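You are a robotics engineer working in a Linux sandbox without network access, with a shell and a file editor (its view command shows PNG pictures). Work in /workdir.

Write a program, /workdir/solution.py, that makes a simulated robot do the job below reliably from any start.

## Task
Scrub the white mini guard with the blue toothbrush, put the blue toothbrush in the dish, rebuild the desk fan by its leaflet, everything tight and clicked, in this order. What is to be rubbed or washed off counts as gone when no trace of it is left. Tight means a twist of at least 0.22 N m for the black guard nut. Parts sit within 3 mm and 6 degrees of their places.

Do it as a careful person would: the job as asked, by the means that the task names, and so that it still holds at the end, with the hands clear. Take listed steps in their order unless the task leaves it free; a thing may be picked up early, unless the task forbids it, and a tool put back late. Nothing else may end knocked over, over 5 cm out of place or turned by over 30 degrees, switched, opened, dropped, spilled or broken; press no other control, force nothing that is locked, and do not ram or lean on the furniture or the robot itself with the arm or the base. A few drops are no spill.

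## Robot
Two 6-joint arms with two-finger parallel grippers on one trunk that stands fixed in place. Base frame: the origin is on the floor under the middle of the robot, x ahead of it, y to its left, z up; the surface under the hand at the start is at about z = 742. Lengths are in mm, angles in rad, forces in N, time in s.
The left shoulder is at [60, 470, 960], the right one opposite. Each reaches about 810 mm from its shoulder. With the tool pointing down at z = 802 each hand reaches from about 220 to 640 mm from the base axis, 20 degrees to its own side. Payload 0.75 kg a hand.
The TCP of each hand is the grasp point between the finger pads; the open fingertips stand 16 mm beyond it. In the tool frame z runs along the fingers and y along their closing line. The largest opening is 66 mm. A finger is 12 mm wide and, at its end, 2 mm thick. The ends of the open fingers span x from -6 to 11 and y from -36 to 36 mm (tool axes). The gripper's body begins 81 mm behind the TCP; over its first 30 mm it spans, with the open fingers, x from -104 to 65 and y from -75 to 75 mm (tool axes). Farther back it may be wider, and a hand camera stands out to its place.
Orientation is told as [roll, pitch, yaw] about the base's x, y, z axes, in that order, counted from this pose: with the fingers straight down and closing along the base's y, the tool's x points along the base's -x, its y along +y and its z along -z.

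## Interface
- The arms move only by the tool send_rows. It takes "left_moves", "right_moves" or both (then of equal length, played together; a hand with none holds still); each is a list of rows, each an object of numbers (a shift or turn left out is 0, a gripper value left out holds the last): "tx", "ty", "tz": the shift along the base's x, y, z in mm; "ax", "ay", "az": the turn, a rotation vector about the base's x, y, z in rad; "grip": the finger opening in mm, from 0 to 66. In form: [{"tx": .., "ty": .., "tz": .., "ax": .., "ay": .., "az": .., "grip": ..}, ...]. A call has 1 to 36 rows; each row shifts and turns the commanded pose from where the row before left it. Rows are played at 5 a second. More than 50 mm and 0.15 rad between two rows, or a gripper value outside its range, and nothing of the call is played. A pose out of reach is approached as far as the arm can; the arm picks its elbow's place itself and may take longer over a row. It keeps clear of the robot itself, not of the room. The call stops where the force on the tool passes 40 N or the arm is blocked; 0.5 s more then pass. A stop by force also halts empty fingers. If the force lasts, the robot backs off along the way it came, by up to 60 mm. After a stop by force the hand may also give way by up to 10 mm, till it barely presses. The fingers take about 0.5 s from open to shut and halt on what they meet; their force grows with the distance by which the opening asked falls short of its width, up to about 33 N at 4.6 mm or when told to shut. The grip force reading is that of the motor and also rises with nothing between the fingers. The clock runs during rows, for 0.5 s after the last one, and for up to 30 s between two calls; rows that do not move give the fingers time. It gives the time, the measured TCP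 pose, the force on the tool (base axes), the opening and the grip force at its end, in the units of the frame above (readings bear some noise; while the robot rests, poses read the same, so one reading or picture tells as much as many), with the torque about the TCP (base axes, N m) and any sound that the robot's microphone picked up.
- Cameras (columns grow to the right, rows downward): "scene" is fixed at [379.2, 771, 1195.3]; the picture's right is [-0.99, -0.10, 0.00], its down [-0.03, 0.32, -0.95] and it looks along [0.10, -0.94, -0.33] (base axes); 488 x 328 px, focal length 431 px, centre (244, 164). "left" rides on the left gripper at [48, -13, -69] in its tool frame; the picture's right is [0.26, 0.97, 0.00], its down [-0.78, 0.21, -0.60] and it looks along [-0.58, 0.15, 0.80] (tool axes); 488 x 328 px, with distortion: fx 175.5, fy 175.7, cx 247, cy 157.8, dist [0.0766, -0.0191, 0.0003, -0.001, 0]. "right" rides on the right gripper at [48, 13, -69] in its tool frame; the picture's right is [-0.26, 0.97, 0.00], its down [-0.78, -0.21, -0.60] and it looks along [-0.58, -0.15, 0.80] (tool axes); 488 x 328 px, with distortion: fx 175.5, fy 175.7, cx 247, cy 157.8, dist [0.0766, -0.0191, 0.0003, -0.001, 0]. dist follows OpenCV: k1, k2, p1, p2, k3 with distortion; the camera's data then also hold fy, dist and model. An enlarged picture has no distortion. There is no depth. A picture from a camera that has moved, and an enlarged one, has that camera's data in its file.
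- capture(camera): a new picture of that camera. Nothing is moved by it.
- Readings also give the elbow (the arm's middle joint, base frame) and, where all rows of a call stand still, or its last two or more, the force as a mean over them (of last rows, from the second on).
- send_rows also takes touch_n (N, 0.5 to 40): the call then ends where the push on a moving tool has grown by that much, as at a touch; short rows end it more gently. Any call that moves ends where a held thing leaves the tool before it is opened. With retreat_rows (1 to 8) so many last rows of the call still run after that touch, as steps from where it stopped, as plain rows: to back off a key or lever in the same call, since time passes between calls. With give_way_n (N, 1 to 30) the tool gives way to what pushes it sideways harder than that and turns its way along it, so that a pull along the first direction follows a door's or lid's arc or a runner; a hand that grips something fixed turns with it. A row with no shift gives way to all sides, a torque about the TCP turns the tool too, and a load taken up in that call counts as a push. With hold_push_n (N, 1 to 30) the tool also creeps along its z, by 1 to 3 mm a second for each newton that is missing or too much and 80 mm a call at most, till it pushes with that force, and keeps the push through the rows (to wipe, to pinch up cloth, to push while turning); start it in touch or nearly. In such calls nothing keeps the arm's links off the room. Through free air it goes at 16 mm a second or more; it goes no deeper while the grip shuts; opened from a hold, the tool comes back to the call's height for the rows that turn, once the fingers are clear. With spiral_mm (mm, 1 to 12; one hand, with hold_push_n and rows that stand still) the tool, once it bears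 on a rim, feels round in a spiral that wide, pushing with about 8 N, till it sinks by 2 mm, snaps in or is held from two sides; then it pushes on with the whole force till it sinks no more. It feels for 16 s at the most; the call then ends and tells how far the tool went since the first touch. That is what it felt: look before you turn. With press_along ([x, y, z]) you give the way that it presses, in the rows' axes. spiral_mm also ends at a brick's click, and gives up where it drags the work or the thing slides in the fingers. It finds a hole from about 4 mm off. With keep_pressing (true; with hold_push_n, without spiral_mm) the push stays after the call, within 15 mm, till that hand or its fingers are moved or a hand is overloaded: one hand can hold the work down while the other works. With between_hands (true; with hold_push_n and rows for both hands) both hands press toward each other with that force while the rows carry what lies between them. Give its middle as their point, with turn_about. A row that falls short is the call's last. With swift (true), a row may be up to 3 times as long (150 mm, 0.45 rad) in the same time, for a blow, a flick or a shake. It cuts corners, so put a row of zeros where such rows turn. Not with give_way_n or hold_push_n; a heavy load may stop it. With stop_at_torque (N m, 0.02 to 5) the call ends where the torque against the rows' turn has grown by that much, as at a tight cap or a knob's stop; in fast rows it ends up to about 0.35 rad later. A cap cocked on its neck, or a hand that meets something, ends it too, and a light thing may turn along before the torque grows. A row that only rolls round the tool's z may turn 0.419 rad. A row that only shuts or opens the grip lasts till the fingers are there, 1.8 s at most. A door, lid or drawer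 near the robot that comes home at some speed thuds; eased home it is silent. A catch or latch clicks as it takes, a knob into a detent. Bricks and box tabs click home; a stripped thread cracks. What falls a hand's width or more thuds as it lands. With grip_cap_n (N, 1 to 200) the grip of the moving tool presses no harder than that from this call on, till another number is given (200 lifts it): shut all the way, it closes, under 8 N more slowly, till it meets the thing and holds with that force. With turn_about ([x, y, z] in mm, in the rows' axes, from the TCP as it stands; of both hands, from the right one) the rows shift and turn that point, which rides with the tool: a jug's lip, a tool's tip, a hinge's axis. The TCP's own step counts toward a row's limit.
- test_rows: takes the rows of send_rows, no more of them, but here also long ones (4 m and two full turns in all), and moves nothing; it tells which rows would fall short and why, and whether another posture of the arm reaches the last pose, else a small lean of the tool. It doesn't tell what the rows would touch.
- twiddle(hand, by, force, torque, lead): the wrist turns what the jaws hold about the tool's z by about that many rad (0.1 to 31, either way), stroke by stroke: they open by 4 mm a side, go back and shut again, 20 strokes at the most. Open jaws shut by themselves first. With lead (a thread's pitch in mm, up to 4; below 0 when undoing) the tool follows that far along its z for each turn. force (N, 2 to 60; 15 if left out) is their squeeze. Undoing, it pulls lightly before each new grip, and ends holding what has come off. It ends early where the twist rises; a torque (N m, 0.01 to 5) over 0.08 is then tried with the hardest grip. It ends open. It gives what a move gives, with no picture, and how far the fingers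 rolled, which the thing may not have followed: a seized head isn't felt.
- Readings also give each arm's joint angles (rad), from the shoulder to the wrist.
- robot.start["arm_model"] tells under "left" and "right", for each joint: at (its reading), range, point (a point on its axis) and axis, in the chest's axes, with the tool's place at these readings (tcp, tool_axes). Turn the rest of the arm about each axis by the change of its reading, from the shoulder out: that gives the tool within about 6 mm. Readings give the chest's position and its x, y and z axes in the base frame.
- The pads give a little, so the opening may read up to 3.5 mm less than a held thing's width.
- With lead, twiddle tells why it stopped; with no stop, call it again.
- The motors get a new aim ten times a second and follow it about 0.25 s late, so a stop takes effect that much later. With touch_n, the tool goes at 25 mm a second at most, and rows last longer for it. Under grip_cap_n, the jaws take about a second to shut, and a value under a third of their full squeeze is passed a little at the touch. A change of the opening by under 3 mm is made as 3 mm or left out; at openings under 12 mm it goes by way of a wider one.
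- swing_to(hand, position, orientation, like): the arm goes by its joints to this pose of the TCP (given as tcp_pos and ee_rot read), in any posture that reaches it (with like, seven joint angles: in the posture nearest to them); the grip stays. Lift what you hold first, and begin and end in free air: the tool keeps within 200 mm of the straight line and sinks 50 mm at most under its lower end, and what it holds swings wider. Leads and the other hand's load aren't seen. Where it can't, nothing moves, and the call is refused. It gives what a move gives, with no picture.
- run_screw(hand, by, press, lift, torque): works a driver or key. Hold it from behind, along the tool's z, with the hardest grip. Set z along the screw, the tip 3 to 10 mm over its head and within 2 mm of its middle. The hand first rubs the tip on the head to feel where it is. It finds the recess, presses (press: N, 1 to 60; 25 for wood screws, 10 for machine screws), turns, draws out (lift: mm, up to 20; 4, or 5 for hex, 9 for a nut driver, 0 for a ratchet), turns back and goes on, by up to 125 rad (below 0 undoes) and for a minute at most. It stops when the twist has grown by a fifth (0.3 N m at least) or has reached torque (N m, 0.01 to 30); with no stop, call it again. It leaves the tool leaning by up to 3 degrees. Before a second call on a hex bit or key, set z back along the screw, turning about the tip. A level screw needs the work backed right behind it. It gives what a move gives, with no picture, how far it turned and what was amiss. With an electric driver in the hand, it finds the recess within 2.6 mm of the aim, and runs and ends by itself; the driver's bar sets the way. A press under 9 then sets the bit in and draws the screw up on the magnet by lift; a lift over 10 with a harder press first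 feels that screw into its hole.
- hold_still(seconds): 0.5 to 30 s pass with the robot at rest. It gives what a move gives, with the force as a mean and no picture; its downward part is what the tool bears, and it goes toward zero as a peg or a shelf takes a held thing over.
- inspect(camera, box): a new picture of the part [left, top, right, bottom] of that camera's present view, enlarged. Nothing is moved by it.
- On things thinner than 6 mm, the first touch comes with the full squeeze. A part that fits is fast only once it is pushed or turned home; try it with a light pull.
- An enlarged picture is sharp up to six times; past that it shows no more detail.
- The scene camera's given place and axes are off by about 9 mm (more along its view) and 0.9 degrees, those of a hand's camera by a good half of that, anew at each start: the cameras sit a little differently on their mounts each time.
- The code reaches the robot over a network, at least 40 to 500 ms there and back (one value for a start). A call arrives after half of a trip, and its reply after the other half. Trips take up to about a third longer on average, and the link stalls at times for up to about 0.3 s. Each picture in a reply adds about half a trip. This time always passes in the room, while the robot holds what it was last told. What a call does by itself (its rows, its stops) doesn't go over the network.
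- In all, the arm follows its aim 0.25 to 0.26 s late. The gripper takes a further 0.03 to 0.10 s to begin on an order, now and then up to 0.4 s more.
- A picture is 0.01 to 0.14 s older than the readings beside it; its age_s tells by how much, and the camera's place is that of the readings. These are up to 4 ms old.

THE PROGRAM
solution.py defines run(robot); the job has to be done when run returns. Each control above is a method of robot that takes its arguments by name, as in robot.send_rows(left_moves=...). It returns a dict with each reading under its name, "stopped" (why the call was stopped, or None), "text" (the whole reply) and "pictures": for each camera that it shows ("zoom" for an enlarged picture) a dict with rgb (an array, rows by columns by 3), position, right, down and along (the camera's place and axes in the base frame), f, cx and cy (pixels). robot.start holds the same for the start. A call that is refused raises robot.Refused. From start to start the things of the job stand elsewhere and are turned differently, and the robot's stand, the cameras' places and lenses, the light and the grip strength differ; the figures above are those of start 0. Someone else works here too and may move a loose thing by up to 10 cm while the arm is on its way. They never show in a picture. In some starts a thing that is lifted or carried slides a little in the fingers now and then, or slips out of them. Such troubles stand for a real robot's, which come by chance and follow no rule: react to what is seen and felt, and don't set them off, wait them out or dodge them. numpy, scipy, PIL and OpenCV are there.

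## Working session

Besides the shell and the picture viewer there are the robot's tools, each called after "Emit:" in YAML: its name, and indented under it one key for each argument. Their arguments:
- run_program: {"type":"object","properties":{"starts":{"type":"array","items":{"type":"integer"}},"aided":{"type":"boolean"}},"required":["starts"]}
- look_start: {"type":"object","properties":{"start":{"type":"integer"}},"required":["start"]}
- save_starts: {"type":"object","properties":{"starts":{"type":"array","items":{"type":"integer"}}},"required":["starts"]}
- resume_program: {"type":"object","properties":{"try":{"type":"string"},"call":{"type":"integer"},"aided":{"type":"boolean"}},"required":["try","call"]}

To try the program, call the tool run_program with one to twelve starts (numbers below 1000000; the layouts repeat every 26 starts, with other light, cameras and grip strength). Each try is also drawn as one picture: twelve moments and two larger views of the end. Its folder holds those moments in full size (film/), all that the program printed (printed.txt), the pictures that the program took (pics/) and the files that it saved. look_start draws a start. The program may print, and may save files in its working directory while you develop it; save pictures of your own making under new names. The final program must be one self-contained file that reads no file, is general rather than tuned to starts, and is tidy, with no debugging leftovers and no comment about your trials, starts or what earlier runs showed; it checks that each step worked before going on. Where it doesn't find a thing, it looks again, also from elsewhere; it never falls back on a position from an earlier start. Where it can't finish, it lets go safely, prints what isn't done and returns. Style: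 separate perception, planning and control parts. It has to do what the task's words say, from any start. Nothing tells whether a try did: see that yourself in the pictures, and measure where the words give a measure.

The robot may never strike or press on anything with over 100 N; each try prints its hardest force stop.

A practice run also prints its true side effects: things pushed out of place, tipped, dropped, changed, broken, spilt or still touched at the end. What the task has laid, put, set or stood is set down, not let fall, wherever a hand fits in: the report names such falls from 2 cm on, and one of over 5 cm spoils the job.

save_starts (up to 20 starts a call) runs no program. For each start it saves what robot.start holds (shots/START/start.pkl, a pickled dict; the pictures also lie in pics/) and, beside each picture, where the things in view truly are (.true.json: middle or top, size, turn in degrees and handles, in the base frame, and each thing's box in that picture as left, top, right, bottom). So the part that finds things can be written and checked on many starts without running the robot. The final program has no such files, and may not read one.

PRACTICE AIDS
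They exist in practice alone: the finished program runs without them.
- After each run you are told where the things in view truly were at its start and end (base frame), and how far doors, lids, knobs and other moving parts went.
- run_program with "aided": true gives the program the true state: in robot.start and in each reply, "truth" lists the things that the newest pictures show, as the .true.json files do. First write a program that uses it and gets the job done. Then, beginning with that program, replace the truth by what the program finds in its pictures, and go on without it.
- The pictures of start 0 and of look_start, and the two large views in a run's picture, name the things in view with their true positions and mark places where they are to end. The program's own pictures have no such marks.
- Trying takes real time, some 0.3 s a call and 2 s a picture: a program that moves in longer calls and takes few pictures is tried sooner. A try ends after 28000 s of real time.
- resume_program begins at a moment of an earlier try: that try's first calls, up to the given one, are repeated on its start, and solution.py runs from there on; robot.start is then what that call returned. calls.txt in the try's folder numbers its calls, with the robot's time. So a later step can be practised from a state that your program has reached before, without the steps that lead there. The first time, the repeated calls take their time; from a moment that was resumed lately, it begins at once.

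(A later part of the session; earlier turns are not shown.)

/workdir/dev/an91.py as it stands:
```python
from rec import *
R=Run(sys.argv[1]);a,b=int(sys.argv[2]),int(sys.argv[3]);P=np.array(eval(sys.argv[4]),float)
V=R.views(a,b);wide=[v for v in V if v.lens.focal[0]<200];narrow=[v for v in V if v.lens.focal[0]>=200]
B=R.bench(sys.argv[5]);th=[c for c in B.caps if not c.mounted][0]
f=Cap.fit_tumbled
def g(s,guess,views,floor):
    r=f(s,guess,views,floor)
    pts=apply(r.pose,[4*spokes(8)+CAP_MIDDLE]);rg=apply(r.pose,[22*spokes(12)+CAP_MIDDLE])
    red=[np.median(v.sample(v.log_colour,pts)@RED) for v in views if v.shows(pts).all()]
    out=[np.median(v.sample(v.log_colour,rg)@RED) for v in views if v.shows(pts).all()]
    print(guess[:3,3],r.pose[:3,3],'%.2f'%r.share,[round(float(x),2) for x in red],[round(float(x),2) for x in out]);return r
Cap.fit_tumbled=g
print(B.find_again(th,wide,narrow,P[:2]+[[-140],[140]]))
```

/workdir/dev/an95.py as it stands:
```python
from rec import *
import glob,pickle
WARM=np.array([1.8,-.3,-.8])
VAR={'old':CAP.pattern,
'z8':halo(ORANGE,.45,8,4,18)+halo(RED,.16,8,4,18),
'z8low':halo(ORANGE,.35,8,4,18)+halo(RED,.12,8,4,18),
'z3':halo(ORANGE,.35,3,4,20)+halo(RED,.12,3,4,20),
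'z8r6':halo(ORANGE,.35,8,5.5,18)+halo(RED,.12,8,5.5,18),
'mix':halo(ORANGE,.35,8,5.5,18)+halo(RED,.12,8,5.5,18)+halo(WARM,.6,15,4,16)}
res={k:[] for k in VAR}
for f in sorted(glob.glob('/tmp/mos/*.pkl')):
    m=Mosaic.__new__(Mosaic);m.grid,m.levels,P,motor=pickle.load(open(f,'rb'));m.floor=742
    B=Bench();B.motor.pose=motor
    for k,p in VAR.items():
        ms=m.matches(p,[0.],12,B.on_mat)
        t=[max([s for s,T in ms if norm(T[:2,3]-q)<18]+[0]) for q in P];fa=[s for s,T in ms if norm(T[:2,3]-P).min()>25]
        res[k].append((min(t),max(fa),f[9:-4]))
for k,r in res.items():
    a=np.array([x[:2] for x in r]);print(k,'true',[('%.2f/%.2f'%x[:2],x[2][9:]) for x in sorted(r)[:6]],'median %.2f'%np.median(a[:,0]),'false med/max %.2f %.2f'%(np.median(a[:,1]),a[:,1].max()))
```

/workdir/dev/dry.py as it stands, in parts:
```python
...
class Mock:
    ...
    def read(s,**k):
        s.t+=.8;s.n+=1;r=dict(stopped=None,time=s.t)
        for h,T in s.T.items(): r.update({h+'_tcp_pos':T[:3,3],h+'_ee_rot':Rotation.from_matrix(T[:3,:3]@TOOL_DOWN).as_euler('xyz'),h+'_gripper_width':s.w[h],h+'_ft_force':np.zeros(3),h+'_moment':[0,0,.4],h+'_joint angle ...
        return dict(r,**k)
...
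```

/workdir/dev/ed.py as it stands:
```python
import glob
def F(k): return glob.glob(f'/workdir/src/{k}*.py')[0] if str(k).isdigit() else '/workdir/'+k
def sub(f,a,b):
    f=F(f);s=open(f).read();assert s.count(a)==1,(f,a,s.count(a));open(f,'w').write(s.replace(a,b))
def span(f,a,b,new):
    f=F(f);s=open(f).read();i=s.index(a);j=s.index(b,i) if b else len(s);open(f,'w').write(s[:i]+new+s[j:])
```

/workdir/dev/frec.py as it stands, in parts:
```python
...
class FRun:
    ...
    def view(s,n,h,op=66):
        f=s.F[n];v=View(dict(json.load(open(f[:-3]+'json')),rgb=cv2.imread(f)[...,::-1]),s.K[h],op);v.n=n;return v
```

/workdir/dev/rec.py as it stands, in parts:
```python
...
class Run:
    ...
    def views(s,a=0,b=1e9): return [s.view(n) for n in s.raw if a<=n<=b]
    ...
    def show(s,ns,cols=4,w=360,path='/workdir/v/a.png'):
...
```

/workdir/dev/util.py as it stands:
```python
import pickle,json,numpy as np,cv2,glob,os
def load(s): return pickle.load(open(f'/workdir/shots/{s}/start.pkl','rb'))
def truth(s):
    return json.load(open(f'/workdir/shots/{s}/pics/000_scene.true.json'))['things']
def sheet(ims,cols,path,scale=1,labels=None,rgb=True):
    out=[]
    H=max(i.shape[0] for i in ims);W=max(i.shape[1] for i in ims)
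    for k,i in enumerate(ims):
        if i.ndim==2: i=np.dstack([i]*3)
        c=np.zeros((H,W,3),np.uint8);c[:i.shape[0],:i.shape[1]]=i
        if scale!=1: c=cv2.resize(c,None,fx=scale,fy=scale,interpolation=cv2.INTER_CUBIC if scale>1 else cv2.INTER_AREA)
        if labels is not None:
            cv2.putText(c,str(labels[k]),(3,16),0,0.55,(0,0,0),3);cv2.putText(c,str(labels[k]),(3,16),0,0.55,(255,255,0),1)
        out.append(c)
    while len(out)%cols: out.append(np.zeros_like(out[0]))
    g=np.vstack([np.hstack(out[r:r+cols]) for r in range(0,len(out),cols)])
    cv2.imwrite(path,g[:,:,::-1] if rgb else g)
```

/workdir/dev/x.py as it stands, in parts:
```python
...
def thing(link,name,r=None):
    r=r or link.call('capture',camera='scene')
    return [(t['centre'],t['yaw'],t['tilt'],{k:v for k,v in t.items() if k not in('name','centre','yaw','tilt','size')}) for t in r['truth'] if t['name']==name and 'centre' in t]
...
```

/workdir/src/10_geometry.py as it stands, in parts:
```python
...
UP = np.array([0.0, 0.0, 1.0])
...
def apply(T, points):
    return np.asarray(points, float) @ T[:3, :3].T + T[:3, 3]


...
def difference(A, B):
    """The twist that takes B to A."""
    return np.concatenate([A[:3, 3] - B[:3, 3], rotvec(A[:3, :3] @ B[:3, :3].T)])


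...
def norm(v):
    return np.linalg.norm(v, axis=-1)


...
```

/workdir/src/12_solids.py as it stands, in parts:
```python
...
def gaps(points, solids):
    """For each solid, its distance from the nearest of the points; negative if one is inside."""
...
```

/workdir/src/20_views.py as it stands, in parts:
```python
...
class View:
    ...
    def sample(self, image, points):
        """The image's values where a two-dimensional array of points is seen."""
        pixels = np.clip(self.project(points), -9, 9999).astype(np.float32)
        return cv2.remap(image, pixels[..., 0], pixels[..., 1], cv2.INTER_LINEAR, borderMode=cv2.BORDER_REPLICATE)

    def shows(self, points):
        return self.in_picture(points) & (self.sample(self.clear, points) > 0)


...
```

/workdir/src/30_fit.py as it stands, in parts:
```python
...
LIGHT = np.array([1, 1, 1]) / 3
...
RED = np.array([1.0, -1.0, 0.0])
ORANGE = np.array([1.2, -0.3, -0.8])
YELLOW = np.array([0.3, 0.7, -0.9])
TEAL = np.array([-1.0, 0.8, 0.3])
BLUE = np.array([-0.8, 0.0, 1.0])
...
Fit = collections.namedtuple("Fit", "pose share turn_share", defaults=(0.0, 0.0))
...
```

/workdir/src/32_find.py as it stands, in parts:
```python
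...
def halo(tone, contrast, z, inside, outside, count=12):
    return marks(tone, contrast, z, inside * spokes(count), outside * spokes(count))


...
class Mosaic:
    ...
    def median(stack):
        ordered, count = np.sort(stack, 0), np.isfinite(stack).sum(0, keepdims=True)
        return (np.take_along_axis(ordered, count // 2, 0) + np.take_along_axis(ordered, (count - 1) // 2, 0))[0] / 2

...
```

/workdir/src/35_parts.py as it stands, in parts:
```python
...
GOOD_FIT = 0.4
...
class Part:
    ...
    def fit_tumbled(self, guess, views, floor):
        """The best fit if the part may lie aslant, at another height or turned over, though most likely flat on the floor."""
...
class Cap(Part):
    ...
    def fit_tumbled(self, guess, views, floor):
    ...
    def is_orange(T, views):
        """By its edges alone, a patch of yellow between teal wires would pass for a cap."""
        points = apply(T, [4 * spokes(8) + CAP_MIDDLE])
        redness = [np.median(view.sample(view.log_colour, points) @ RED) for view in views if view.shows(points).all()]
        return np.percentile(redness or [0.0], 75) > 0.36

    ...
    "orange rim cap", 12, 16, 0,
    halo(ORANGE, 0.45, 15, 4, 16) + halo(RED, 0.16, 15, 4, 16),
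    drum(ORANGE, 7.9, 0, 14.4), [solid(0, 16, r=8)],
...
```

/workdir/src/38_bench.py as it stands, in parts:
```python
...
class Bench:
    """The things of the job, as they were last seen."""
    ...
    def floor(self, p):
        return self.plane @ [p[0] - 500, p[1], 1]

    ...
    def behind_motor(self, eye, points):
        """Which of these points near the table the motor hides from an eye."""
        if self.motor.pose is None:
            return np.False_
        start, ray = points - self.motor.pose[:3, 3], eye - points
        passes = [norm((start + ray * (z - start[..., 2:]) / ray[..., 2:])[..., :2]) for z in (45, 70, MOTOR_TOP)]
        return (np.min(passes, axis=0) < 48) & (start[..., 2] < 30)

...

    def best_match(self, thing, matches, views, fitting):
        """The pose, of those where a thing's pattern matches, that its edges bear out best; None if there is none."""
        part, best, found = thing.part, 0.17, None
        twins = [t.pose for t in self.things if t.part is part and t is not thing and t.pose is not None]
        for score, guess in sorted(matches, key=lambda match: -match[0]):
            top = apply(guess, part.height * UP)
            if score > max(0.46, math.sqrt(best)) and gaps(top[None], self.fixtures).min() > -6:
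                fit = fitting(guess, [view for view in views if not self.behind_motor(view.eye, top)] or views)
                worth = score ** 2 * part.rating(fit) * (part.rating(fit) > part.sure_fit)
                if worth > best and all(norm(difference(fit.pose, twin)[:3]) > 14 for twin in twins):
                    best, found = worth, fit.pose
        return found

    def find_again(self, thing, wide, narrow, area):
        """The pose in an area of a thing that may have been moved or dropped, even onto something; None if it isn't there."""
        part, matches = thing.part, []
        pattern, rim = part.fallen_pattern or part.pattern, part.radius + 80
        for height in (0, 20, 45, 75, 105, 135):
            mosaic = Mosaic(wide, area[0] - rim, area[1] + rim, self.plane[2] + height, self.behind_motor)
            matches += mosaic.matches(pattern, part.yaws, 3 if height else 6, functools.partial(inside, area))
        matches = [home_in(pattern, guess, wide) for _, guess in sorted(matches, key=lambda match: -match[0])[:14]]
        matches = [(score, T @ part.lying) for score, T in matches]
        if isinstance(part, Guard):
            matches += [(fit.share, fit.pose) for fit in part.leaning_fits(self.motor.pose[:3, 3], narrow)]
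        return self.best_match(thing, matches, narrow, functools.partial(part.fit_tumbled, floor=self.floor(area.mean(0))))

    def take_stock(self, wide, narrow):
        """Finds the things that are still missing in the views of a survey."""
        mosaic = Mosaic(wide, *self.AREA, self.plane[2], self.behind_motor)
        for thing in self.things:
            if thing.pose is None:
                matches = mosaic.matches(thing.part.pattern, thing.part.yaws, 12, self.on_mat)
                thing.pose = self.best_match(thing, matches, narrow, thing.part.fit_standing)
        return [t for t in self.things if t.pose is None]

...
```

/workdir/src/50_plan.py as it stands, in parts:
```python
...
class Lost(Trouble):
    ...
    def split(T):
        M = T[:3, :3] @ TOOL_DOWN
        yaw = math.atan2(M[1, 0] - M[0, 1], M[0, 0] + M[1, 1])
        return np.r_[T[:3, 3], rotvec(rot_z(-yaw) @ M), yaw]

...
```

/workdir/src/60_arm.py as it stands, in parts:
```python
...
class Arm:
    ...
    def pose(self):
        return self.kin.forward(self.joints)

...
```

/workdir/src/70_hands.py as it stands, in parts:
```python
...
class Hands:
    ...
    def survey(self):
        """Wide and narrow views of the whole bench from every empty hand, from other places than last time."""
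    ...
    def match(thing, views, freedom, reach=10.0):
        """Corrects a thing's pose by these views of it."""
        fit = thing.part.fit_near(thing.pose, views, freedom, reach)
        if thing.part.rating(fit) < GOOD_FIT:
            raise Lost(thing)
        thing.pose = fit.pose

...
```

```bash
cd /workdir/dev; python3 - <<'E'
import re
s=open('an95.py').read()
a=s.index("VAR=");b=s.index("res=")
s=s[:a]+"""VAR={'z3old':halo(ORANGE,.45,3,4,20)+halo(RED,.16,3,4,20),
'z3mix':halo(ORANGE,.45,3,4,20)+halo(RED,.16,3,4,20)+halo(WARM,.6,15,4,16),
'z3light':halo(ORANGE,.45,3,4,20)+halo(RED,.16,3,4,20)+halo(LIGHT,.15,15,4,16,6)}
"""+s[b:]
open('an95.py','w').write(s)
E
python3 an95.py; cd ..; python3 - <<'E'
import glob,re
L=[]
for f in sorted(glob.glob('runs/0[5-7]*/trace.txt')):
    r={}
    for l in open(f):
        m=re.match(r'76 \d+ +fit (\w+) best_match ([\d.]+)',l)
        if m: r.setdefault(m[1],[]).append(float(m[2]))
    if r: L.append((f[5:-10],r))
for k in ('motor','white','teal','yellow','blue','dish','black'):
    print(k,sorted((max(r[k]),n[9:]) for n,r in L if k in r)[:5])
print('cap',sorted((min(x for x in r['orange'] if x>.5),n[9:]) for n,r in L)[:10])
print('capfalse',sorted((max([x for x in r['orange'] if x<=.57]+[0]),n[9:]) for n,r in L)[-10:])
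E
cat src/80_job.py | sed -n 1,140p
```

```text
z3old true [('0.77/0.97', '106'), ('0.79/0.72', '114'), ('0.80/0.68', '216'), ('0.81/0.81', '134'), ('0.82/0.67', '164'), ('0.84/0.68', '190')] median 0.97 false med/max 0.70 0.97
z3mix true [('0.54/0.86', '106'), ('0.74/0.69', '134'), ('0.83/0.65', '251'), ('0.83/0.59', '164'), ('0.84/0.62', '216'), ('0.85/0.59', '114')] median 0.96 false med/max 0.60 0.86
z3light true [('0.51/0.96', '106'), ('0.80/0.56', '164'), ('0.82/0.59', '216'), ('0.83/0.64', '114'), ('0.84/0.60', '134'), ('0.86/0.58', '190')] median 0.97 false med/max 0.60 0.96
motor [(0.72, '111'), (0.74, '122'), (0.74, '161'), (0.74, '161'), (0.74, '213')]
white [(0.86, '205'), (0.86, '69'), (0.89, '159'), (0.9, '111'), (0.9, '147')]
teal [(0.52, '111'), (0.54, '137'), (0.59, '104'), (0.59, '161'), (0.59, '215')]
yellow [(0.69, '111'), (0.71, '147'), (0.71, '69'), (0.72, '159'), (0.73, '137')]
blue [(0.69, '204'), (0.73, '126'), (0.75, '216'), (0.81, '205'), (0.82, '120')]
dish [(0.59, '111'), (0.64, '137'), (0.65, '161'), (0.66, '161'), (0.69, '109')]
black [(0.58, '137'), (0.59, '111'), (0.61, '104'), (0.61, '161'), (0.63, '109')]
cap [(0.53, '106'), (0.63, '138'), (0.64, '164'), (0.64, '216'), (0.65, '190'), (0.69, '114'), (0.74, '192'), (0.78, '116'), (0.78, '202'), (0.8, '176')]
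capfalse [(0.41, '251'), (0.42, '156'), (0.43, '156'), (0.43, '198'), (0.44, '134'), (0.46, '201'), (0.48, '116'), (0.48, '47'), (0.5, '132'), (0.53, '106')]
# ======================================================================
# Control: the job
# ======================================================================

SHAFT_TIP, BOSS_TOP, STUD_TOP = 49.0, 19.5, 9.0
NUT_LOOSE, NUT_TIGHT, IMPELLER_LOOSE, CAP_LOOSE = 10.0, 2.7, 21.0, 42.5
NUT_PITCH, NUT_STROKE, FINAL_TWIST = 1.5, 5.6, 0.37
FIRM_PRESS, HARD_PRESS = (34, 3), (45, 7)
IN_DISH = raised(BRUSH.lying, 3)


class Job:
    """The steps of the task. Each one starts from how things stand, so that it can be tried again."""

    TRIES = 8

    def __init__(self, robot):
        self.hands = Hands(robot)
        self.bench, self.planner, self.link = self.hands.bench, self.hands.planner, self.hands.link
        self.left, self.right = self.hands.arms.values()
        self.gauged = {}
        self.dusty_level = None

    def steps(self):
        return [("find the things", self.hands.get_bearings),
                ("scrub the white guard", self.scrub),
                ("put the toothbrush in the dish", self.stow_brush),
                ("clear the small parts from round the motor", self.clear_motor),
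                ("mount the white guard", self.mount_white_guard),
                ("tighten the guard nut", self.mount_nut),
                ("click the impeller on", self.mount_impeller),
                ("mount the teal guard", self.mount_teal_guard),
                ("click the far rim cap on", functools.partial(self.mount_cap, 1)),
                ("click the near rim cap on", functools.partial(self.mount_cap, -1))]

    def run(self):
        to_do = self.steps()
        while to_do and self.persist(*to_do[0]):
            to_do.pop(0)
        self.persist("clear the hands", self.clear_hands)
        print("Not done: " + "; ".join(name for name, _ in to_do) if to_do else "The job is done.")

    def persist(self, name, step):
        for attempt in range(self.TRIES):
            try:
                if attempt:
                    self.hands.recover()
                step()
                return True
            except (Trouble, ValueError, cv2.error) as trouble:
                print(f"Trying to {name}: {trouble}.")
        return False

    def clear_hands(self):
        for arm in (self.left, self.right):
            if arm.load is not None:
                self.hands.put_back(arm.load)
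        for arm in (self.left, self.right):
            self.hands.park(arm)

    def locate(self, thing):
        """Finds a thing if it is lost; a rim cap that has fallen over is stood up again."""
        for _ in range(6):
            if thing.lost:
                self.hands.search(thing)
            if thing.part is not CAP or tilt_of(thing.pose) < 0.7:
                return
            self.hands.carry(thing, self.planner.righting_leg(thing))
            thing.lost = True
        raise Trouble("the rim cap does not come to stand upright")

    def fetch(self, thing, seat):
        """Gets a thing into a hand that can bring it to its seat; returns that hand and the pose to leave it in."""
        if self.hands.holder(thing):
            self.hands.put_back(thing)
            thing.lost = True
        self.locate(thing)
        for _ in range(4):
            leg, final = self.planner.next_leg(thing, seat)
            arm = self.hands.pick(thing, leg)
            if final:
                return arm, leg.end
            self.hands.set_down(arm, leg.end)
        raise Trouble(f"the {thing.part.name} gets no nearer to its place")

    # ---- the brush

    @property
    def brush_bed(self):
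        return self.bench.dish.pose @ IN_DISH

    def fetch_brush(self):
        """Gets the brush into the right hand by its head. If it has been dropped, it is first laid on its bristles."""
        brush = self.bench.brush
        self.hands.put_back(brush)
        for _ in range(6):
            self.locate(brush)
            if not (leg := self.planner.rescuing_leg()):
                self.fetch(brush, self.brush_bed)
                return
            self.hands.carry(brush, leg)
            brush.lost = True
        raise Trouble("the toothbrush does not come to lie on its bristles")

    def scrub(self):
        """The left hand holds the guard and turns it, since the brush would drag it along."""
        guard = self.bench.white
        self.hands.put_back(guard)
        self.locate(guard)
        if leg := self.planner.scrubbing_leg(brush_held=self.right.load is not None):
            self.hands.carry(guard, leg)
        force, dusty_before = 4.5, math.inf
        for _ in range(16):
            if not (spots := self.look_for_dust()):
                return
            if len(spots) >= dusty_before:
                force = min(force + 1.5, 9.0)
                self.hands.put_back(self.bench.brush)
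            leg, strokes = self.prepare_brush(spots)
            dusty_before = len(spots) if strokes else math.inf
            self.hands.turn_in_place(self.hands.pick(guard, leg), inverse(leg.start) @ leg.end)
            for stroke in strokes:
                self.rub([guard.pose @ inverse(leg.end) @ T for T in stroke.ends], force)
            self.hands.release(self.hands.use("left"), guard.pose)
        raise Trouble("the dust does not come off")

    def look_for_dust(self):
        guard, arm = self.bench.white, self.hands.use("left")
        levels = np.full(DUST_BINS, math.nan)
        for turn in (0.0, 0.9, -0.9):
            self.hands.face(arm, guard.pose[:3, 3], 250, turn, 0.0, 0.17)
            self.hands.match(guard, [self.hands.glance(arm, guard)], leeway(5, 0.5, 0.02, 0.08), 16)
            levels = np.where(np.isnan(levels), dustiness(arm.close_up(guard.pose[:3, 3], 82), guard.pose), levels)
            if np.isnan(levels).sum() <= 2:
                self.dusty_level = self.dusty_level or np.nanmedian(levels)
                return dust_spots(np.nan_to_num(levels), 0.55 * self.dusty_level)
        raise Trouble("part of the white guard can't be seen")

    def prepare_brush(self, spots):
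        """Sees to it that the right hand holds the brush well by its head; returns the hold and the strokes to make.
```

```bash
cd /workdir; cp -r src old/src_074; cd dev; cat > /tmp/e.py <<'E'
from ed import *
sub(30,"ORANGE = np.array([1.2, -0.3, -0.8])\n","ORANGE = np.array([1.2, -0.3, -0.8])\nNOT_YELLOW = np.array([1.0, -1.35, 0.35])\n")
sub(35,"""        redness = [np.median(view.sample(view.log_colour, points) @ RED) for view in views if view.shows(points).all()]
        return np.percentile(redness or [0.0], 75) > 0.36""","""        hues = [np.median(view.sample(view.log_colour, points) @ NOT_YELLOW) for view in views if view.shows(points).all()]
        return np.percentile(hues or [0.0], 75) > 0.06""")
sub(35,"halo(ORANGE, 0.45, 15, 4, 16) + halo(RED, 0.16, 15, 4, 16),","halo(ORANGE, 0.45, 4, 4, 19) + halo(RED, 0.16, 4, 4, 19),")
span(38,"    def best_match","    def find_again",'''    def best_match(self, thing, matches, views, fitting):
        """The fit of a thing's edges that best bears out a match of its pattern; without a pose if there is none."""
        part, best, found = thing.part, 0.17, Fit(None)
        twins = [t.pose for t in self.things if t.part is part and t is not thing and t.pose is not None]
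        for score, guess in sorted(matches, key=lambda match: -match[0]):
            top = apply(guess, part.height * UP)
            if score > max(0.46, math.sqrt(best)) and gaps(top[None], self.fixtures).min() > -6:
                fit = fitting(guess, [view for view in views if not self.behind_motor(view.eye, top)] or views)
                rating = part.rating(fit)
                worth = score ** 2 * rating * (1.0 if rating > part.sure_fit else 0.6 if rating > GOOD_FIT else 0.0)
                if worth > best and all(norm(difference(fit.pose, twin)[:3]) > 14 for twin in twins):
                    best, found = worth, fit
        return found

''')
sub(38,"(0, 20, 45, 75, 105, 135)","(0, 20, 45, 70, 95, 120, 145)")
sub(38,"functools.partial(part.fit_tumbled, floor=self.floor(area.mean(0))))","functools.partial(part.fit_tumbled, floor=self.floor(area.mean(0)))).pose")
sub(38,'''"""Finds the things that are still missing in the views of a survey."""''','''"""Finds the things that are still missing in the views of a survey; one that is in doubt counts as lost."""''')
sub(38,"""                thing.pose = self.best_match(thing, matches, narrow, thing.part.fit_standing)
""","""                fit = self.best_match(thing, matches, narrow, thing.part.fit_standing)
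                thing.pose, thing.lost = fit.pose, thing.part.rating(fit) <= thing.part.sure_fit
""")
E
python3 - < /tmp/e.py; cd ..; sed -n 58,76p src/38_bench.py | head -3; cat dev/S.py build.sh; ./build.sh "troubles=8"; grep -c "examined orange" runs/0[67]*/trace.txt | grep -v ":0"; sed -n 225,250p src/80_job.py
```

```text
        on_mat = tilt_of(foot) < 0.03 + 1.5 / part.radius and abs(foot[2, 3] - self.floor(foot[:3, 3])) < 4
        return upright(foot[:3, 3], yaw_of(foot)) @ part.lying if on_mat else T

import os
os.environ.setdefault('OMP_NUM_THREADS','1');os.environ.setdefault('OPENBLAS_NUM_THREADS','1')
import glob as _g
for _f in sorted(_g.glob('/workdir/src/*.py')): exec(compile(open(_f).read(),_f,'exec'),globals())
np.set_printoptions(precision=2,suppress=True,linewidth=200)
cv2.setNumThreads(1)
#!/bin/bash
# ./build.sh final | ./build.sh [install args, e.g. "resume=('027_start14','impeller'),stop='teal'"]
cd /workdir
if [ "$1" = final ]; then cat src/*.py | grep -v '#DEV$' > solution.py; else
(echo "import os;os.environ['OMP_NUM_THREADS']=os.environ['OPENBLAS_NUM_THREADS']='1'"; cat src/*.py; echo "import sys;sys.path.insert(0,'/workdir/dev');import spy;spy.install(globals(),$1)") > solution.py; fi
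mkdir -p /tmp/chk && cd /tmp/chk && python3 /workdir/solution.py
runs/060_start130/trace.txt:2
runs/060_start131/trace.txt:2
runs/060_start132/trace.txt:3
runs/060_start133/trace.txt:2
runs/060_start138/trace.txt:3
runs/060_start141/trace.txt:2
runs/062_start159/trace.txt:1
runs/062_start173/trace.txt:2
runs/065_start156/trace.txt:6
runs/065_start157/trace.txt:1
runs/065_start161/trace.txt:10
runs/069_start199/trace.txt:2
runs/069_start201/trace.txt:1
runs/070_start201/trace.txt:1
runs/074_start251/trace.txt:1
runs/074_start263/trace.txt:1
runs/074_start47/trace.txt:6
runs/074_start69/trace.txt:3
        for thing, seat in zip([bench.nut, *bench.caps], seats):
            self.hands.put_back(thing)
            self.locate(thing)
            if leg := self.planner.clearing_leg(thing, seat, cover):
                self.hands.carry(thing, leg)
        self.locate(bench.motor)
        self.gauge(bench.motor)

    def mount_white_guard(self):
        guard, motor = self.bench.white, self.bench.motor
        seat = self.seat(motor, 0)
        if not guard.mounted:
            self.hands.release(self.mount(guard, motor, seat, [BOSS_TOP, STUD_TOP]))
        self.confirm(self.hands.use("right"), guard, seat)

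    def mount_nut(self):
        nut, motor = self.bench.nut, self.bench.motor
        if not nut.mounted:
            self.hands.release(self.mount(nut, motor, self.seat(motor, NUT_LOOSE), [BOSS_TOP - NUT_LOOSE]))
        arm = self.hands.use("right")
        self.confirm(arm, nut, self.seat(motor, (NUT_LOOSE + NUT_TIGHT) / 2), 6.5)
        self.run_nut_down(arm)
        self.tighten_nut(arm)
        nut.pose = self.seat(motor, NUT_TIGHT)
        self.confirm(arm, nut, nut.pose)
        self.gauge(self.bench.white)
```

```bash
cd /workdir; cat src/50_plan.py
```

```text
# ======================================================================
# Planning: postures and routes
# ======================================================================

class Trouble(Exception):
    """A step did not go as planned; it may be tried again."""


class Lost(Trouble):
    """A thing has to be looked for anew."""

    def __init__(self, thing, reason="is not where it was"):
        super().__init__(f"the {thing.part.name} {reason}")
        thing.lost, thing.mounted = True, False


REACH = 596.0
ROUTE_MARGIN = 22.0


@functools.lru_cache(maxsize=None)
def hand_points(opening):
    """Points on the gripper's surface, in the tool frame."""
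    points = [(x, s * (opening / 2 + y), z) for s in BOTH
              for z, back, front, thick in ((16, -3, 8, 2), (8, -6, 10, 6), (0, -9, 13, 10), (-20, -17, 19, 16), (-44, -27, 27, 24))
              for x, y in ((back, 0), (front, 0), (back / 2, thick), (front / 2, thick))]
    points += [(x, y, -75) for x in (-18, 0, 18) for y in (-75, -55, -35, 35, 55, 75)]
    points += [(x, y, -95) for x in (-30, 30) for y in (-75, -45, -15, 15, 45, 75)]
    points += [(x, y, z) for x, z in ((50, -68), (65, -79), (-52, -92), (-70, -92), (-88, -92), (-106, -92)) for y in (-24, -8, 8, 24)]
    points += [(x, y, z) for x, z in ((65, -95), (-114, -135)) for y in (-24, 0, 24)]
    return np.vstack([points] + [38 * spokes(6) + z * UP for z in (-130, -175, -225)])


def strain(kin, T):
    """How awkward a tool pose is for an arm; infinite if the arm can't take it."""
    stretch = math.hypot(*kin.wrist(T))
    if stretch > REACH + 4:
        return math.inf
    q = kin.joints(T)
    q[5] -= kin.joint_error[5]
    wrist_bend = q[4] * (1.0 if abs(q[3]) < math.pi / 2 else abs(math.sin(q[3])))
    if (q < kin.LOW).any() or (q > kin.HIGH).any() or wrist_bend < kin.LOW[4]:
        return math.inf
    excess = np.maximum(0, [(stretch - 550) / 28, (stretch - 593) / 2.5, (q[1] - 1.15) / 0.015, (0.5 - wrist_bend) / 0.2,
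                            (abs(q[5]) - 2.85) / 0.12])
    return excess @ excess + 0.15 * (q[3] ** 2 + q[5] ** 2)


def crowding(points, solids, wanted=12.0):
    """A cost that grows as the points come nearer to the solids than is wanted."""
    return float(((np.maximum(0, wanted - gaps(points, solids)) / wanted) ** 3).sum()) * 12


def posture_cost(kin, T, opening, solids, floor):
    """The cost of bringing the hand to T along its fingers and of lifting it from there."""
    if (cost := strain(kin, T)) == math.inf or (cost := max(cost, strain(kin, raised(T, 25)))) == math.inf:
        return math.inf
    points = apply(T, hand_points(opening))
    fingers = hand_points(opening)[:, 2] > -50
    grazing = max(0.0, floor + 1 - points[fingers, 2].min())
    if grazing > 4 or points[~fingers, 2].min() < floor + 12:
        return math.inf
    tight = crowding(np.vstack([points, points - 30 * T[:3, 2]]), solids)
    return math.inf if tight > 12 and gaps(points, solids).min() < -0.5 else cost + tight + 30 * math.sqrt(grazing)


def within_reach(kin, T, slack=0.5):
    """T, drawn in level toward the shoulder if the arm is too short for it, and tilted if the wrist can't bend so far."""
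    wrist = kin.wrist(T)
    share = math.sqrt(max(0.0, (REACH + slack) ** 2 - wrist[2] ** 2)) / norm(wrist[:2])
    q = kin.joints(shifted(T, wrist * [1, 1, 0] * min(0.0, share - 1)))
    q[4] = min(q[4], kin.HIGH[4] + 0.02)
    return kin.forward(q)


def vertical(kin, T, z):
    """Poses from T up to the height z."""
    return [within_reach(kin, P) for P in [T] + between(T, raised(T, max(0.0, z - T[2, 3])), 10, 1)]


def sweep(kin, A, B):
    """Poses from A to B that keep a held thing level if the wrist allows it, whichever way it has to turn."""
    def split(T):
        M = T[:3, :3] @ TOOL_DOWN
        yaw = math.atan2(M[1, 0] - M[0, 1], M[0, 0] + M[1, 1])
        return np.r_[T[:3, 3], rotvec(rot_z(-yaw) @ M), yaw]

    def poses(turn):
        count = 2 + int(max(norm(b[:3] - a[:3]) / 14, norm(b[3:6] - a[3:6]) / 0.05, abs(turn) / 0.1))
        return [within_reach(kin, pose(rot_z(v[6]) @ rot(v[3:6]) @ TOOL_DOWN, v[:3]))
                for v in np.linspace(a, np.r_[b[:6], a[6] + turn], count)]

    a, b = split(A), split(B)
    short = wrap(b[6] - a[6])
    for turn in (short, short - math.copysign(2 * math.pi, short)):
        path = poses(turn)
        q = np.array([kin.joints(T) for T in path])
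        if np.abs(np.diff(q, axis=0)).max() < 0.8 and np.abs(q[:, 3::2]).max() <= max(2.95, np.abs(q[[0, -1], 3::2]).max()):
            return path
    return [kin.forward(angles) for angles in np.linspace(kin.joints(A), kin.joints(B), 50)]


def way_out(kin, T, points, solids):
    """The pose beside T, or T itself, from which the hand can rise most freely."""
    def cost(shift):
        start = within_reach(kin, shifted(T, shift))
        path = between(T, start, 8, 1) + vertical(kin, start, TABLE_Z + 230)[1:]
        return 0.02 * norm(shift) + sum(crowding(apply(P, points), solids, min(18.0, 6 + norm((P - T)[:3, 3]) / 8)) for P in path)

    room = np.array([gaps(apply(P, points), solids) for P in vertical(kin, T, TABLE_Z + 230)])
    if (room > np.minimum(room[0] - 1, 10)).all():
        return T
    solids = solids[room.min(0) < 140]
    shifts = [np.zeros(3)] + [d * way + rise * UP for way in spokes(12)
                              for d, rise in ((15, 3), (35, 3), (60, 3), (30, 30), (60, 45), (90, 30), (90, 60), (125, 60))]
    return within_reach(kin, shifted(T, min(shifts, key=cost)))


def route(kin, start, goal, points, solids, floor):
    """Legs of poses that take these points of the tool from start to goal, no higher than need be."""
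    ends = [way_out(kin, T, points, solids) for T in (start, goal)]
    solids = np.vstack([solids, block((0, 1500), (-1500, 1500), floor)])
    best, legs = -math.inf, None
    for z in np.arange(min(start[2, 3], goal[2, 3], 1090), 1100, 15):
        up, down = (vertical(kin, T, z) for T in ends)
        across = sweep(kin, up[-1], down[-1])
        room = gaps(np.vstack([apply(T, points) for T in across]), solids).min()
        if room > best + 1:
            best, legs = room, [[start, up[0]], up, across, down[::-1], [down[0], goal]]
        if room >= ROUTE_MARGIN:
            break
    if best < 3:
        raise Trouble("there is no free way for the hand")
    return [leg for leg in legs if not is_near(leg[0], leg[-1], 0.5)]


def vantage(kin, target, distance, points, solids, turn=0.0, lean=0.0, aim=0.13):
    """A free tool pose from which the hand's camera sees the target, about as turned and leaning as asked."""
    def view_from(yaw, slant, far):
        R = tool_rotation(bearing(target - kin.shoulder) + yaw, slant)
        return pose(R, target - R @ (kin.mount[:3, 3] + far * unit([-aim, -0.04 * kin.sign, 1])))

    def cost(choice):
        T = view_from(*choice)
        away = 12 * (choice[0] - turn) ** 2 + 25 * (choice[1] - lean) ** 2 + (choice[2] - distance) / 12
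        return away + strain(kin, T) + 4 * crowding(apply(T, points), solids, 35.0)

    choice = min(itertools.product((turn, turn * 0.6, turn * 0.3), np.arange(-0.1, 1.0, 0.1),
                                   distance + np.array([0, 30, 70, 120])), key=cost)
    return within_reach(kin, view_from(*choice))


# ======================================================================
# Planning: which hand takes what, how, and by way of where
# ======================================================================

Hold = collections.namedtuple("Hold", "cost pose roll")
Leg = collections.namedtuple("Leg", "cost side grasp start end")
Stroke = collections.namedtuple("Stroke", "cost ends hand handle")


def alike(part, T, count):
    """The poses in which a part lies just as it does at T; so many if it is round."""
    return [T @ pose(rot_z(turn)) for turn in np.arange(0, 2 * math.pi - 0.01, part.period or 2 * math.pi / count)]


def least(holds):
    return min((hold.cost for hold in holds.values()), default=math.inf)


class Planner:
    FERRY_COST = 7.0

    def __init__(self, bench, kins):
        self.bench, self.kins = bench, kins
        self.mishaps = []

    def wariness(self, T):
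        """A cost for tool poses like those in which a hand has run into something."""
        offs = [difference(T, mishap) for mishap in self.mishaps if norm((T - mishap)[:3, 3]) < 70]
        return sum(25 * max(0.0, 1 - norm(off[3:]) / 0.8) for off in offs)

    def holds(self, part, T, solids, yaws=60, sides=SIDES):
        """The best hold on a part lying at T, for each hand and grasp that has one."""
        found, poses, floor = {}, alike(part, T, yaws), self.bench.floor(T[:3, 3])
        solids = solids[gaps(apply(T, [50 * UP]), solids) < 160 + part.radius]
        for side in sides:
            for index, grasp in enumerate(part.grasps):
                costs = [posture_cost(self.kins[side], P @ grasp.tool, part.opening, solids, floor) + self.wariness(P @ grasp.tool)
                         for P in poses]
                if min(costs) < math.inf:
                    P = poses[int(np.argmin(costs))]
                    found[side, index] = Hold(min(costs) + grasp.cost / 2, P, self.kins[side].joints(P @ grasp.tool)[5])
        return found

    @staticmethod
    def best_leg(part, taking, leaving):
        """The best carry between two sets of holds; a leaning hand swings wide when it rolls."""
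        best = Leg(math.inf, None, None, None, None)
        for side, index in taking.keys() & leaving.keys():
            first, last, grasp = taking[side, index], leaving[side, index], part.grasps[index]
            cost = first.cost + last.cost + 15 * norm(grasp.tool[:2, 2]) ** 2 * max(0.0, abs(first.roll - last.roll) - 2.2) ** 2
            best = min(best, Leg(cost, side, grasp, first.pose, last.pose), key=lambda leg: leg.cost)
        return best

    def spots(self, part, solids):
        """Free places on the mat for a part, well apart, each with its cost."""
        corner, points, found = self.bench.motor.pose[:2, 3] + MAT + [[35, 20], [-110, -20]], outline(part.solids), []
        for yaw in np.arange(0, part.period or 0.1, math.pi / 6):
            poses = [self.bench.standing(p, yaw) @ part.lying for p in itertools.product(*(np.arange(a, b, 16) for a, b in corner.T))]
            room = np.array([gaps(apply(T, points), solids).min() for T in poses])
            chosen = []
            for i in np.argsort(-room):
                if room[i] > 9 and all(norm(poses[i][:2, 3] - T[:2, 3]) > 35 for T, _ in chosen):
                    chosen.append((poses[i], 25 / room[i]))
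            found += chosen
        return found

    def by_way_of_mat(self, thing, seat, solids, later, stopovers=()):
        """The best leg to a place on the mat, costed with the leg that goes on from there among `later` solids."""
        part = thing.part
        taking, seating = self.holds(part, thing.pose, solids), self.holds(part, seat, later, sides=part.hands)
        best = self.best_leg(part, {}, {})
        for spot, cost in self.spots(part, later) + list(stopovers):
            onward = self.holds(part, spot, later, 16)
            cost += self.FERRY_COST + min(self.best_leg(part, onward, seating).cost,
                                          math.inf if later is solids else least(onward) + 2 * self.FERRY_COST)
            if cost < best.cost:
                leg = self.best_leg(part, taking, onward if later is solids else self.holds(part, spot, solids, 16))
                best = min(best, leg._replace(cost=leg.cost + cost), key=lambda leg: leg.cost)
        return best

    def next_leg(self, thing, seat, stopovers=()):
        """The next carry that brings a thing toward its seat, and whether it ends there."""
        part, solids = thing.part, self.bench.solids(thing)
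        direct = self.best_leg(part, self.holds(part, thing.pose, solids), self.holds(part, seat, solids, sides=part.hands))
        if direct.cost > self.FERRY_COST + 3:
            ferry = self.by_way_of_mat(thing, seat, solids, solids, stopovers)
            if ferry.cost < direct.cost:
                return ferry, False
        if direct.cost == math.inf:
            raise Lost(thing, "lies where no hand can fetch it")
        return direct, True

    def clearing_leg(self, thing, seat, cover):
        """A carry that takes a thing out from where `cover` will overhang it; None if it can stay."""
        solids = self.bench.solids(thing)
        later = np.vstack([solids, cover])
        now, then = (least(self.holds(thing.part, thing.pose, s)) for s in (solids, later))
        above = apply(thing.pose, np.outer(np.arange(0, 200, 10), UP))
        if then < now + 3 and gaps(above, cover).min() > thing.part.radius + 20:
            return None
        leg = self.by_way_of_mat(thing, seat, solids, later)
        return leg if leg.cost < math.inf else None

    def resting_place(self, thing, side, held):
        """Where a hand can best set down a thing as it holds it now, so that it is easy to take again."""
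        part, solids = thing.part, self.bench.solids(thing)

        def cost(T):
            return posture_cost(self.kins[side], T @ held, part.opening, solids, self.bench.floor(T[:3, 3]))

        if part is not BRUSH and tilt_of(thing.came_from) < 0.05 and cost(thing.came_from) < 8:
            return thing.came_from
        options = [(extra + least(self.holds(part, spot, solids, 12, part.hands)), min(alike(part, spot, 12), key=cost))
                   for spot, extra in self.spots(part, solids)]
        lowest, place = min(((extra + cost(T), T) for extra, T in options), key=lambda o: o[0], default=(math.inf, None))
        return place if lowest < math.inf else thing.came_from

    def can_seat(self, thing, side, T, rise):
        """Whether a hand that holds a thing reaches the tool pose T from above, and is free there."""
        free = gaps(apply(T, hand_points(thing.part.width)), self.bench.solids(thing)).min() > -2
        return free and max(norm(self.kins[side].wrist(P)) for P in (T, raised(T, rise))) < REACH + 7

    def best_touch(self, thing, poses):
        """The hand and the one of these tool poses with which shut fingers best touch a thing; None if there is none."""
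        solids, options = self.bench.solids(thing), list(itertools.product(SIDES, poses))
        costs = [10 * norm(T[:2, 2]) ** 2 + posture_cost(self.kins[side], raised(T, 8), 0, solids, TABLE_Z) for side, T in options]
        return options[int(np.argmin(costs))] if min(costs) < math.inf else None

    def pressing_touch(self, thing):
        top = apply(thing.pose, thing.part.height * UP)
        return self.best_touch(thing, [fingertip(top, lean, yaw) for lean in np.arange(0, 0.8, 0.1) for yaw in np.arange(-3, 3, 0.25)])

    def righting_leg(self, cap):
        """A carry that stands a fallen cap up, or else lays it on its side so that the next one can."""
        solids, options = self.bench.solids(cap), []

        def holds(T):
            return self.holds(FALLEN_CAP, T, solids, 2 if abs(T[2, 2]) < 0.8 else 24)

        taking = holds(cap.pose)
        for spot, cost in self.spots(CAP, solids)[:10]:
            standing = holds(spot)
            options.append((cost, self.best_leg(FALLEN_CAP, taking, standing)))
            for lying in (holds(spot @ tipped_cap(bearing(way), math.pi / 2)) for way in spokes(12)):
                onward = 2 * self.FERRY_COST + self.best_leg(FALLEN_CAP, lying, standing).cost
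                options.append((cost + onward, self.best_leg(FALLEN_CAP, taking, lying)))
        extra, leg = min(options, key=lambda option: option[0] + option[1].cost)
        if extra + leg.cost == math.inf:
            raise Lost(cap, "lies where no hand can stand it up")
        return leg

    def rescuing_leg(self):
        """A carry by the handle that brings the brush, however it lies, toward its rest; None if it can be taken as it lies.

        There its head hangs free and rolls it onto its bristles; the hand slants to give that a start.
        """
        brush, rest, options = self.bench.brush, self.bench.brush_rest, []
        here, on_rest = (least(self.holds(BRUSH, T, self.bench.solids(brush), sides=BRUSH.hands)) for T in (brush.pose, rest))
        takeable = abs(roll_of(brush.pose)) < 0.35 and here < math.inf
        if takeable and here < on_rest + 25:
            return None
        roll = round(roll_of(brush.pose) / (math.pi / 2)) * math.pi / 2
        by_handle = dataclasses.replace(brush, part=rolled_brush(roll))
        in_dish = [(raised(T @ by_handle.part.lying, 3), 60) for T in alike(DISH, self.bench.dish.pose, 2)]
        for way, slant in itertools.product(BOTH if abs(roll) > 3 else [np.sign(roll)], (0.8, 0.6, 0.3) if roll else [0.0]):
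            with contextlib.suppress(Trouble):
                seat = rest @ pose(p=[0, -way * (3 + 2 * abs(roll)), 2]) @ brush_roll(roll - way * slant, HANDLE_AXIS)
                leg, _ = self.next_leg(by_handle, seat, in_dish)
                toward_motor = way * rest[:3, 1] @ (self.bench.motor.pose - rest)[:3, 3] > 0
                options.append(leg._replace(cost=leg.cost + 100 * max(0.0, 0.4 + abs(roll) / 8 - slant) + 12 * toward_motor))
        if not options and not takeable:
            raise Lost(brush, "lies where no hand can get at it")
        return min(options, key=lambda leg: leg.cost, default=None)

    def scrubbing_leg(self, brush_held):
        """A carry of the white guard to where it can be turned and both hands reach it well; None if it can stay."""
        guard, later = self.bench.white, self.bench.solids(self.bench.white, self.bench.brush)
        solids = later if brush_held else self.bench.solids(guard)
        swept = np.vstack([outline(WHITE_GUARD.solids[:5]), 123 * spokes(40) + 33 * UP])

        def cost(T):
            left, right = (norm((T[:3, 3] - kin.shoulder)[:2]) for kin in self.kins.values())
            excess = np.maximum(0, [left - 510, right - 660, 370 - T[0, 3], 2 * min(400 - T[0, 3], left - 445)])
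            return 2 * crowding(apply(T, swept), later, 30.0) + excess @ excess / 25 ** 2

        spots = [self.bench.standing(p, yaw_of(guard.pose)) for p in itertools.product(range(320, 520, 10), range(0, 280, 10))]
        spot = min((T for T in spots if gaps(apply(T, swept), solids).min() > 0), key=cost, default=guard.pose)
        if cost(guard.pose) < cost(spot) + 1.5:
            return None
        for sides in (("left",), SIDES) if brush_held else (SIDES,):
            leg = self.best_leg(WHITE_GUARD, *(self.holds(WHITE_GUARD, T, solids, sides=sides) for T in (guard.pose, spot)))
            if leg.cost < math.inf:
                return leg
        return None

    def strokes(self, place, spot, held):
        """The ways, best first, for the right hand to brush a spot on the white guard with only the bristles touching.

        They run toward the shoulder and away from it, since the arm gives way sideways.
        """
        kin, middle = self.kins["right"], apply(place, 53.5 * heading(spot) + 3.5 * UP)
        solids = np.vstack([self.bench.solids(self.bench.brush, self.bench.white), placed(WHITE_GUARD.solids[2:], place)])
        solids = solids[gaps(middle[None], solids) < 200]
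        shapes = apply(held, hand_points(BRUSH.width)), outline(BRUSH.solids[:-1])
        homeward, found = bearing(kin.shoulder - middle), []
        for turn, tilt in itertools.product(np.arange(-1, 1.1, 0.25), np.arange(0.3, 0.8, 0.08)):
            R = rot_z(homeward + turn) @ rot_y(tilt)
            ends = [pose(R, middle + 12 * s * heading(homeward) - R @ BRISTLE_TIP) for s in BOTH]
            cost = strain(kin, ends[1] @ held) + 15 * (tilt - 0.45) ** 2
            if cost < 10:
                hand, handle = (np.vstack([apply(T, points) for T in ends]) for points in shapes)
                cost += 2 * crowding(handle, solids, 18.0) + 2 * crowding(hand, solids, 8.0)
                found.append(Stroke(cost, ends, np.vstack([hand, hand + 50 * UP]), np.vstack([handle, handle + 50 * UP])))
        return sorted((stroke for stroke in found if stroke.cost < 10), key=lambda stroke: stroke.cost)

    def scrubbing_hold(self, held, spots):
        """How the left hand is to grip and turn the white guard, and the strokes for which it then leaves room.

        Clockwise turns are preferred, so that one hold after another brings all spots round.
        """
        guard, kin = self.bench.white, self.kins["left"]
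        solids, floor = self.bench.solids(guard, self.bench.brush), self.bench.floor(guard.middle)
        places = {step: guard.pose @ pose(rot_z(step * math.pi / 8)) for step in range(-7, 3)}
        ways = functools.cache(lambda step, spot: self.strokes(places[step], spot, held))
        options = []
        for half, grasp, steps in itertools.product((0, math.pi), WHITE_GUARD.grasps, (range(0, -8, -1), range(3))):
            grasp = grasp._replace(tool=pose(rot_z(half)) @ grasp.tool)
            tool, worst = guard.pose @ grasp.tool, 0.0
            for step in steps:
                before, tool = kin.joints(tool), places[step] @ grasp.tool
                worst = max(worst, posture_cost(kin, tool, WHITE_GUARD.opening, solids, floor))
                if worst > 10 or abs(kin.joints(tool)[5]) > 2.8 or np.abs(kin.joints(tool) - before).max() > 1.5:
                    break
                holder = apply(tool, hand_points(2))
                free = [next((way for way in ways(step, spot) if cdist(holder, way.handle).min() > 30
                              and cdist(holder, way.hand).min() > 44), None) for spot in spots]
                strokes = [way for way in free if way is not None]
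                cost = worst + grasp.cost + 2 * step + sum(way.cost - 16 for way in strokes)
                options.append((Leg(cost, "left", grasp, guard.pose, places[step]), strokes))
        if not options:
            raise Trouble("the left hand can't hold the white guard")
        return min(options, key=lambda option: option[0].cost)
```

```bash
cd /workdir/dev; cat > an96.py <<'E'
"""replay searches of dev runs offline: an96.py word glob"""
from rec import *
import glob,re,S,time
S.say=lambda *a:0
for d in sorted(sum([glob.glob('/workdir/runs/'+g+'/trace.txt') for g in sys.argv[2:]],[])):
    run=d.split('/')[-2];R=None;a=None;k=0
    for l in open(d):
        w=l.split()
        if len(w)>2 and w[2]=='search': a=int(w[0])
        m=re.match(r'(\d+) \d+ +examined (.*) ([\d.]+) \[(.*)\] .*tilt ([\d.]+)',l)
        if m and a and re.match(sys.argv[1],m[2]) and k<4:
            R=R or Run(run);b=int(m[1]);P=np.array(m[4].split(),float);k+=1
            V=R.views(a,b);V,close=V[:-2],V[-2:]
            if len(V)>20: V=V[-56:]
            wide=[v for v in V if v.lens.focal[0]<200];narrow=[v for v in V if v.lens.focal[0]>=200]
            st=[c for c in R.cks if c[1]<=a][-1][4];B=Bench();B.plane,B.fixtures=st['plane'],st['fixtures']
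            for t,x in zip(B.things,st['things']): t.__dict__.update(x)
            ts=[t for t in B.things if t.part.name==m[2]];th=min(ts,key=lambda t:t.mounted)
            for t in ts:
                if not t.mounted and t is not th: t.pose=None
            t0=time.process_time();T=B.find_again(th,wide,narrow,P[:2]+[[-100],[100]])
            e=T is not None and th.part.fit_tumbled(T,close,B.floor(P))
            print(run,b,m[2][:4],m[3],P.round(),m[5],'->',T is not None and ((T[:3,3]-P).round(),'%.2f'%th.part.rating(e),(e.pose[:3,3]-P).round()),'%.0fs'%(time.process_time()-t0),flush=True);a=None
E
(python3 an96.py orange '060*' '062*' '065*' > /tmp/o96a 2>&1 &); (python3 an96.py orange '069*' '07*' > /tmp/o96b 2>&1; python3 an91.py 074_start69 1538 1556 "(613,155,742)" "near rim" >> /tmp/o96b 2>&1 ) & 
cd ..; grep -n "examined orange\|!!" runs/074_start47/trace.txt | cut -c1-140 | head -8; cd dev; python3 - <<'E'
from rec import *
R=Run('074_start47')
ns=[n for n in R.raw if R.raw[n][2]['f']>200]
import re
b=int([l for l in open('/workdir/runs/074_start47/trace.txt') if 'examined orange' in l][0].split()[0])
R.show([n for n in ns if n<=b][-5:][:1]+[n for n in ns if n<=b][-3:],cols=2,w=480)
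E
```

```text
184:713 1189 !! Trying to mount the teal guard: the teal front guard does not sit in its place.
201:754 1245 !! Trying to click the far rim cap on: the orange rim cap is not where it was.
206:788 1309    examined orange rim cap 0.89 [797.4 311.  741.2] yaw -1.60 roll 0.00 tilt 0.00
207:788 1309 !! Trying to click the far rim cap on: the orange rim cap lies where no hand can fetch it.
212:820 1370    examined orange rim cap 0.92 [797.1 311.  741.2] yaw -1.71 roll 0.00 tilt 0.00
213:820 1370 !! Trying to click the far rim cap on: the orange rim cap lies where no hand can fetch it.
218:852 1429    examined orange rim cap 0.93 [798.1 311.  740.4] yaw -1.71 roll 0.00 tilt 0.00
219:852 1429 !! Trying to click the far rim cap on: the orange rim cap lies where no hand can fetch it.
```

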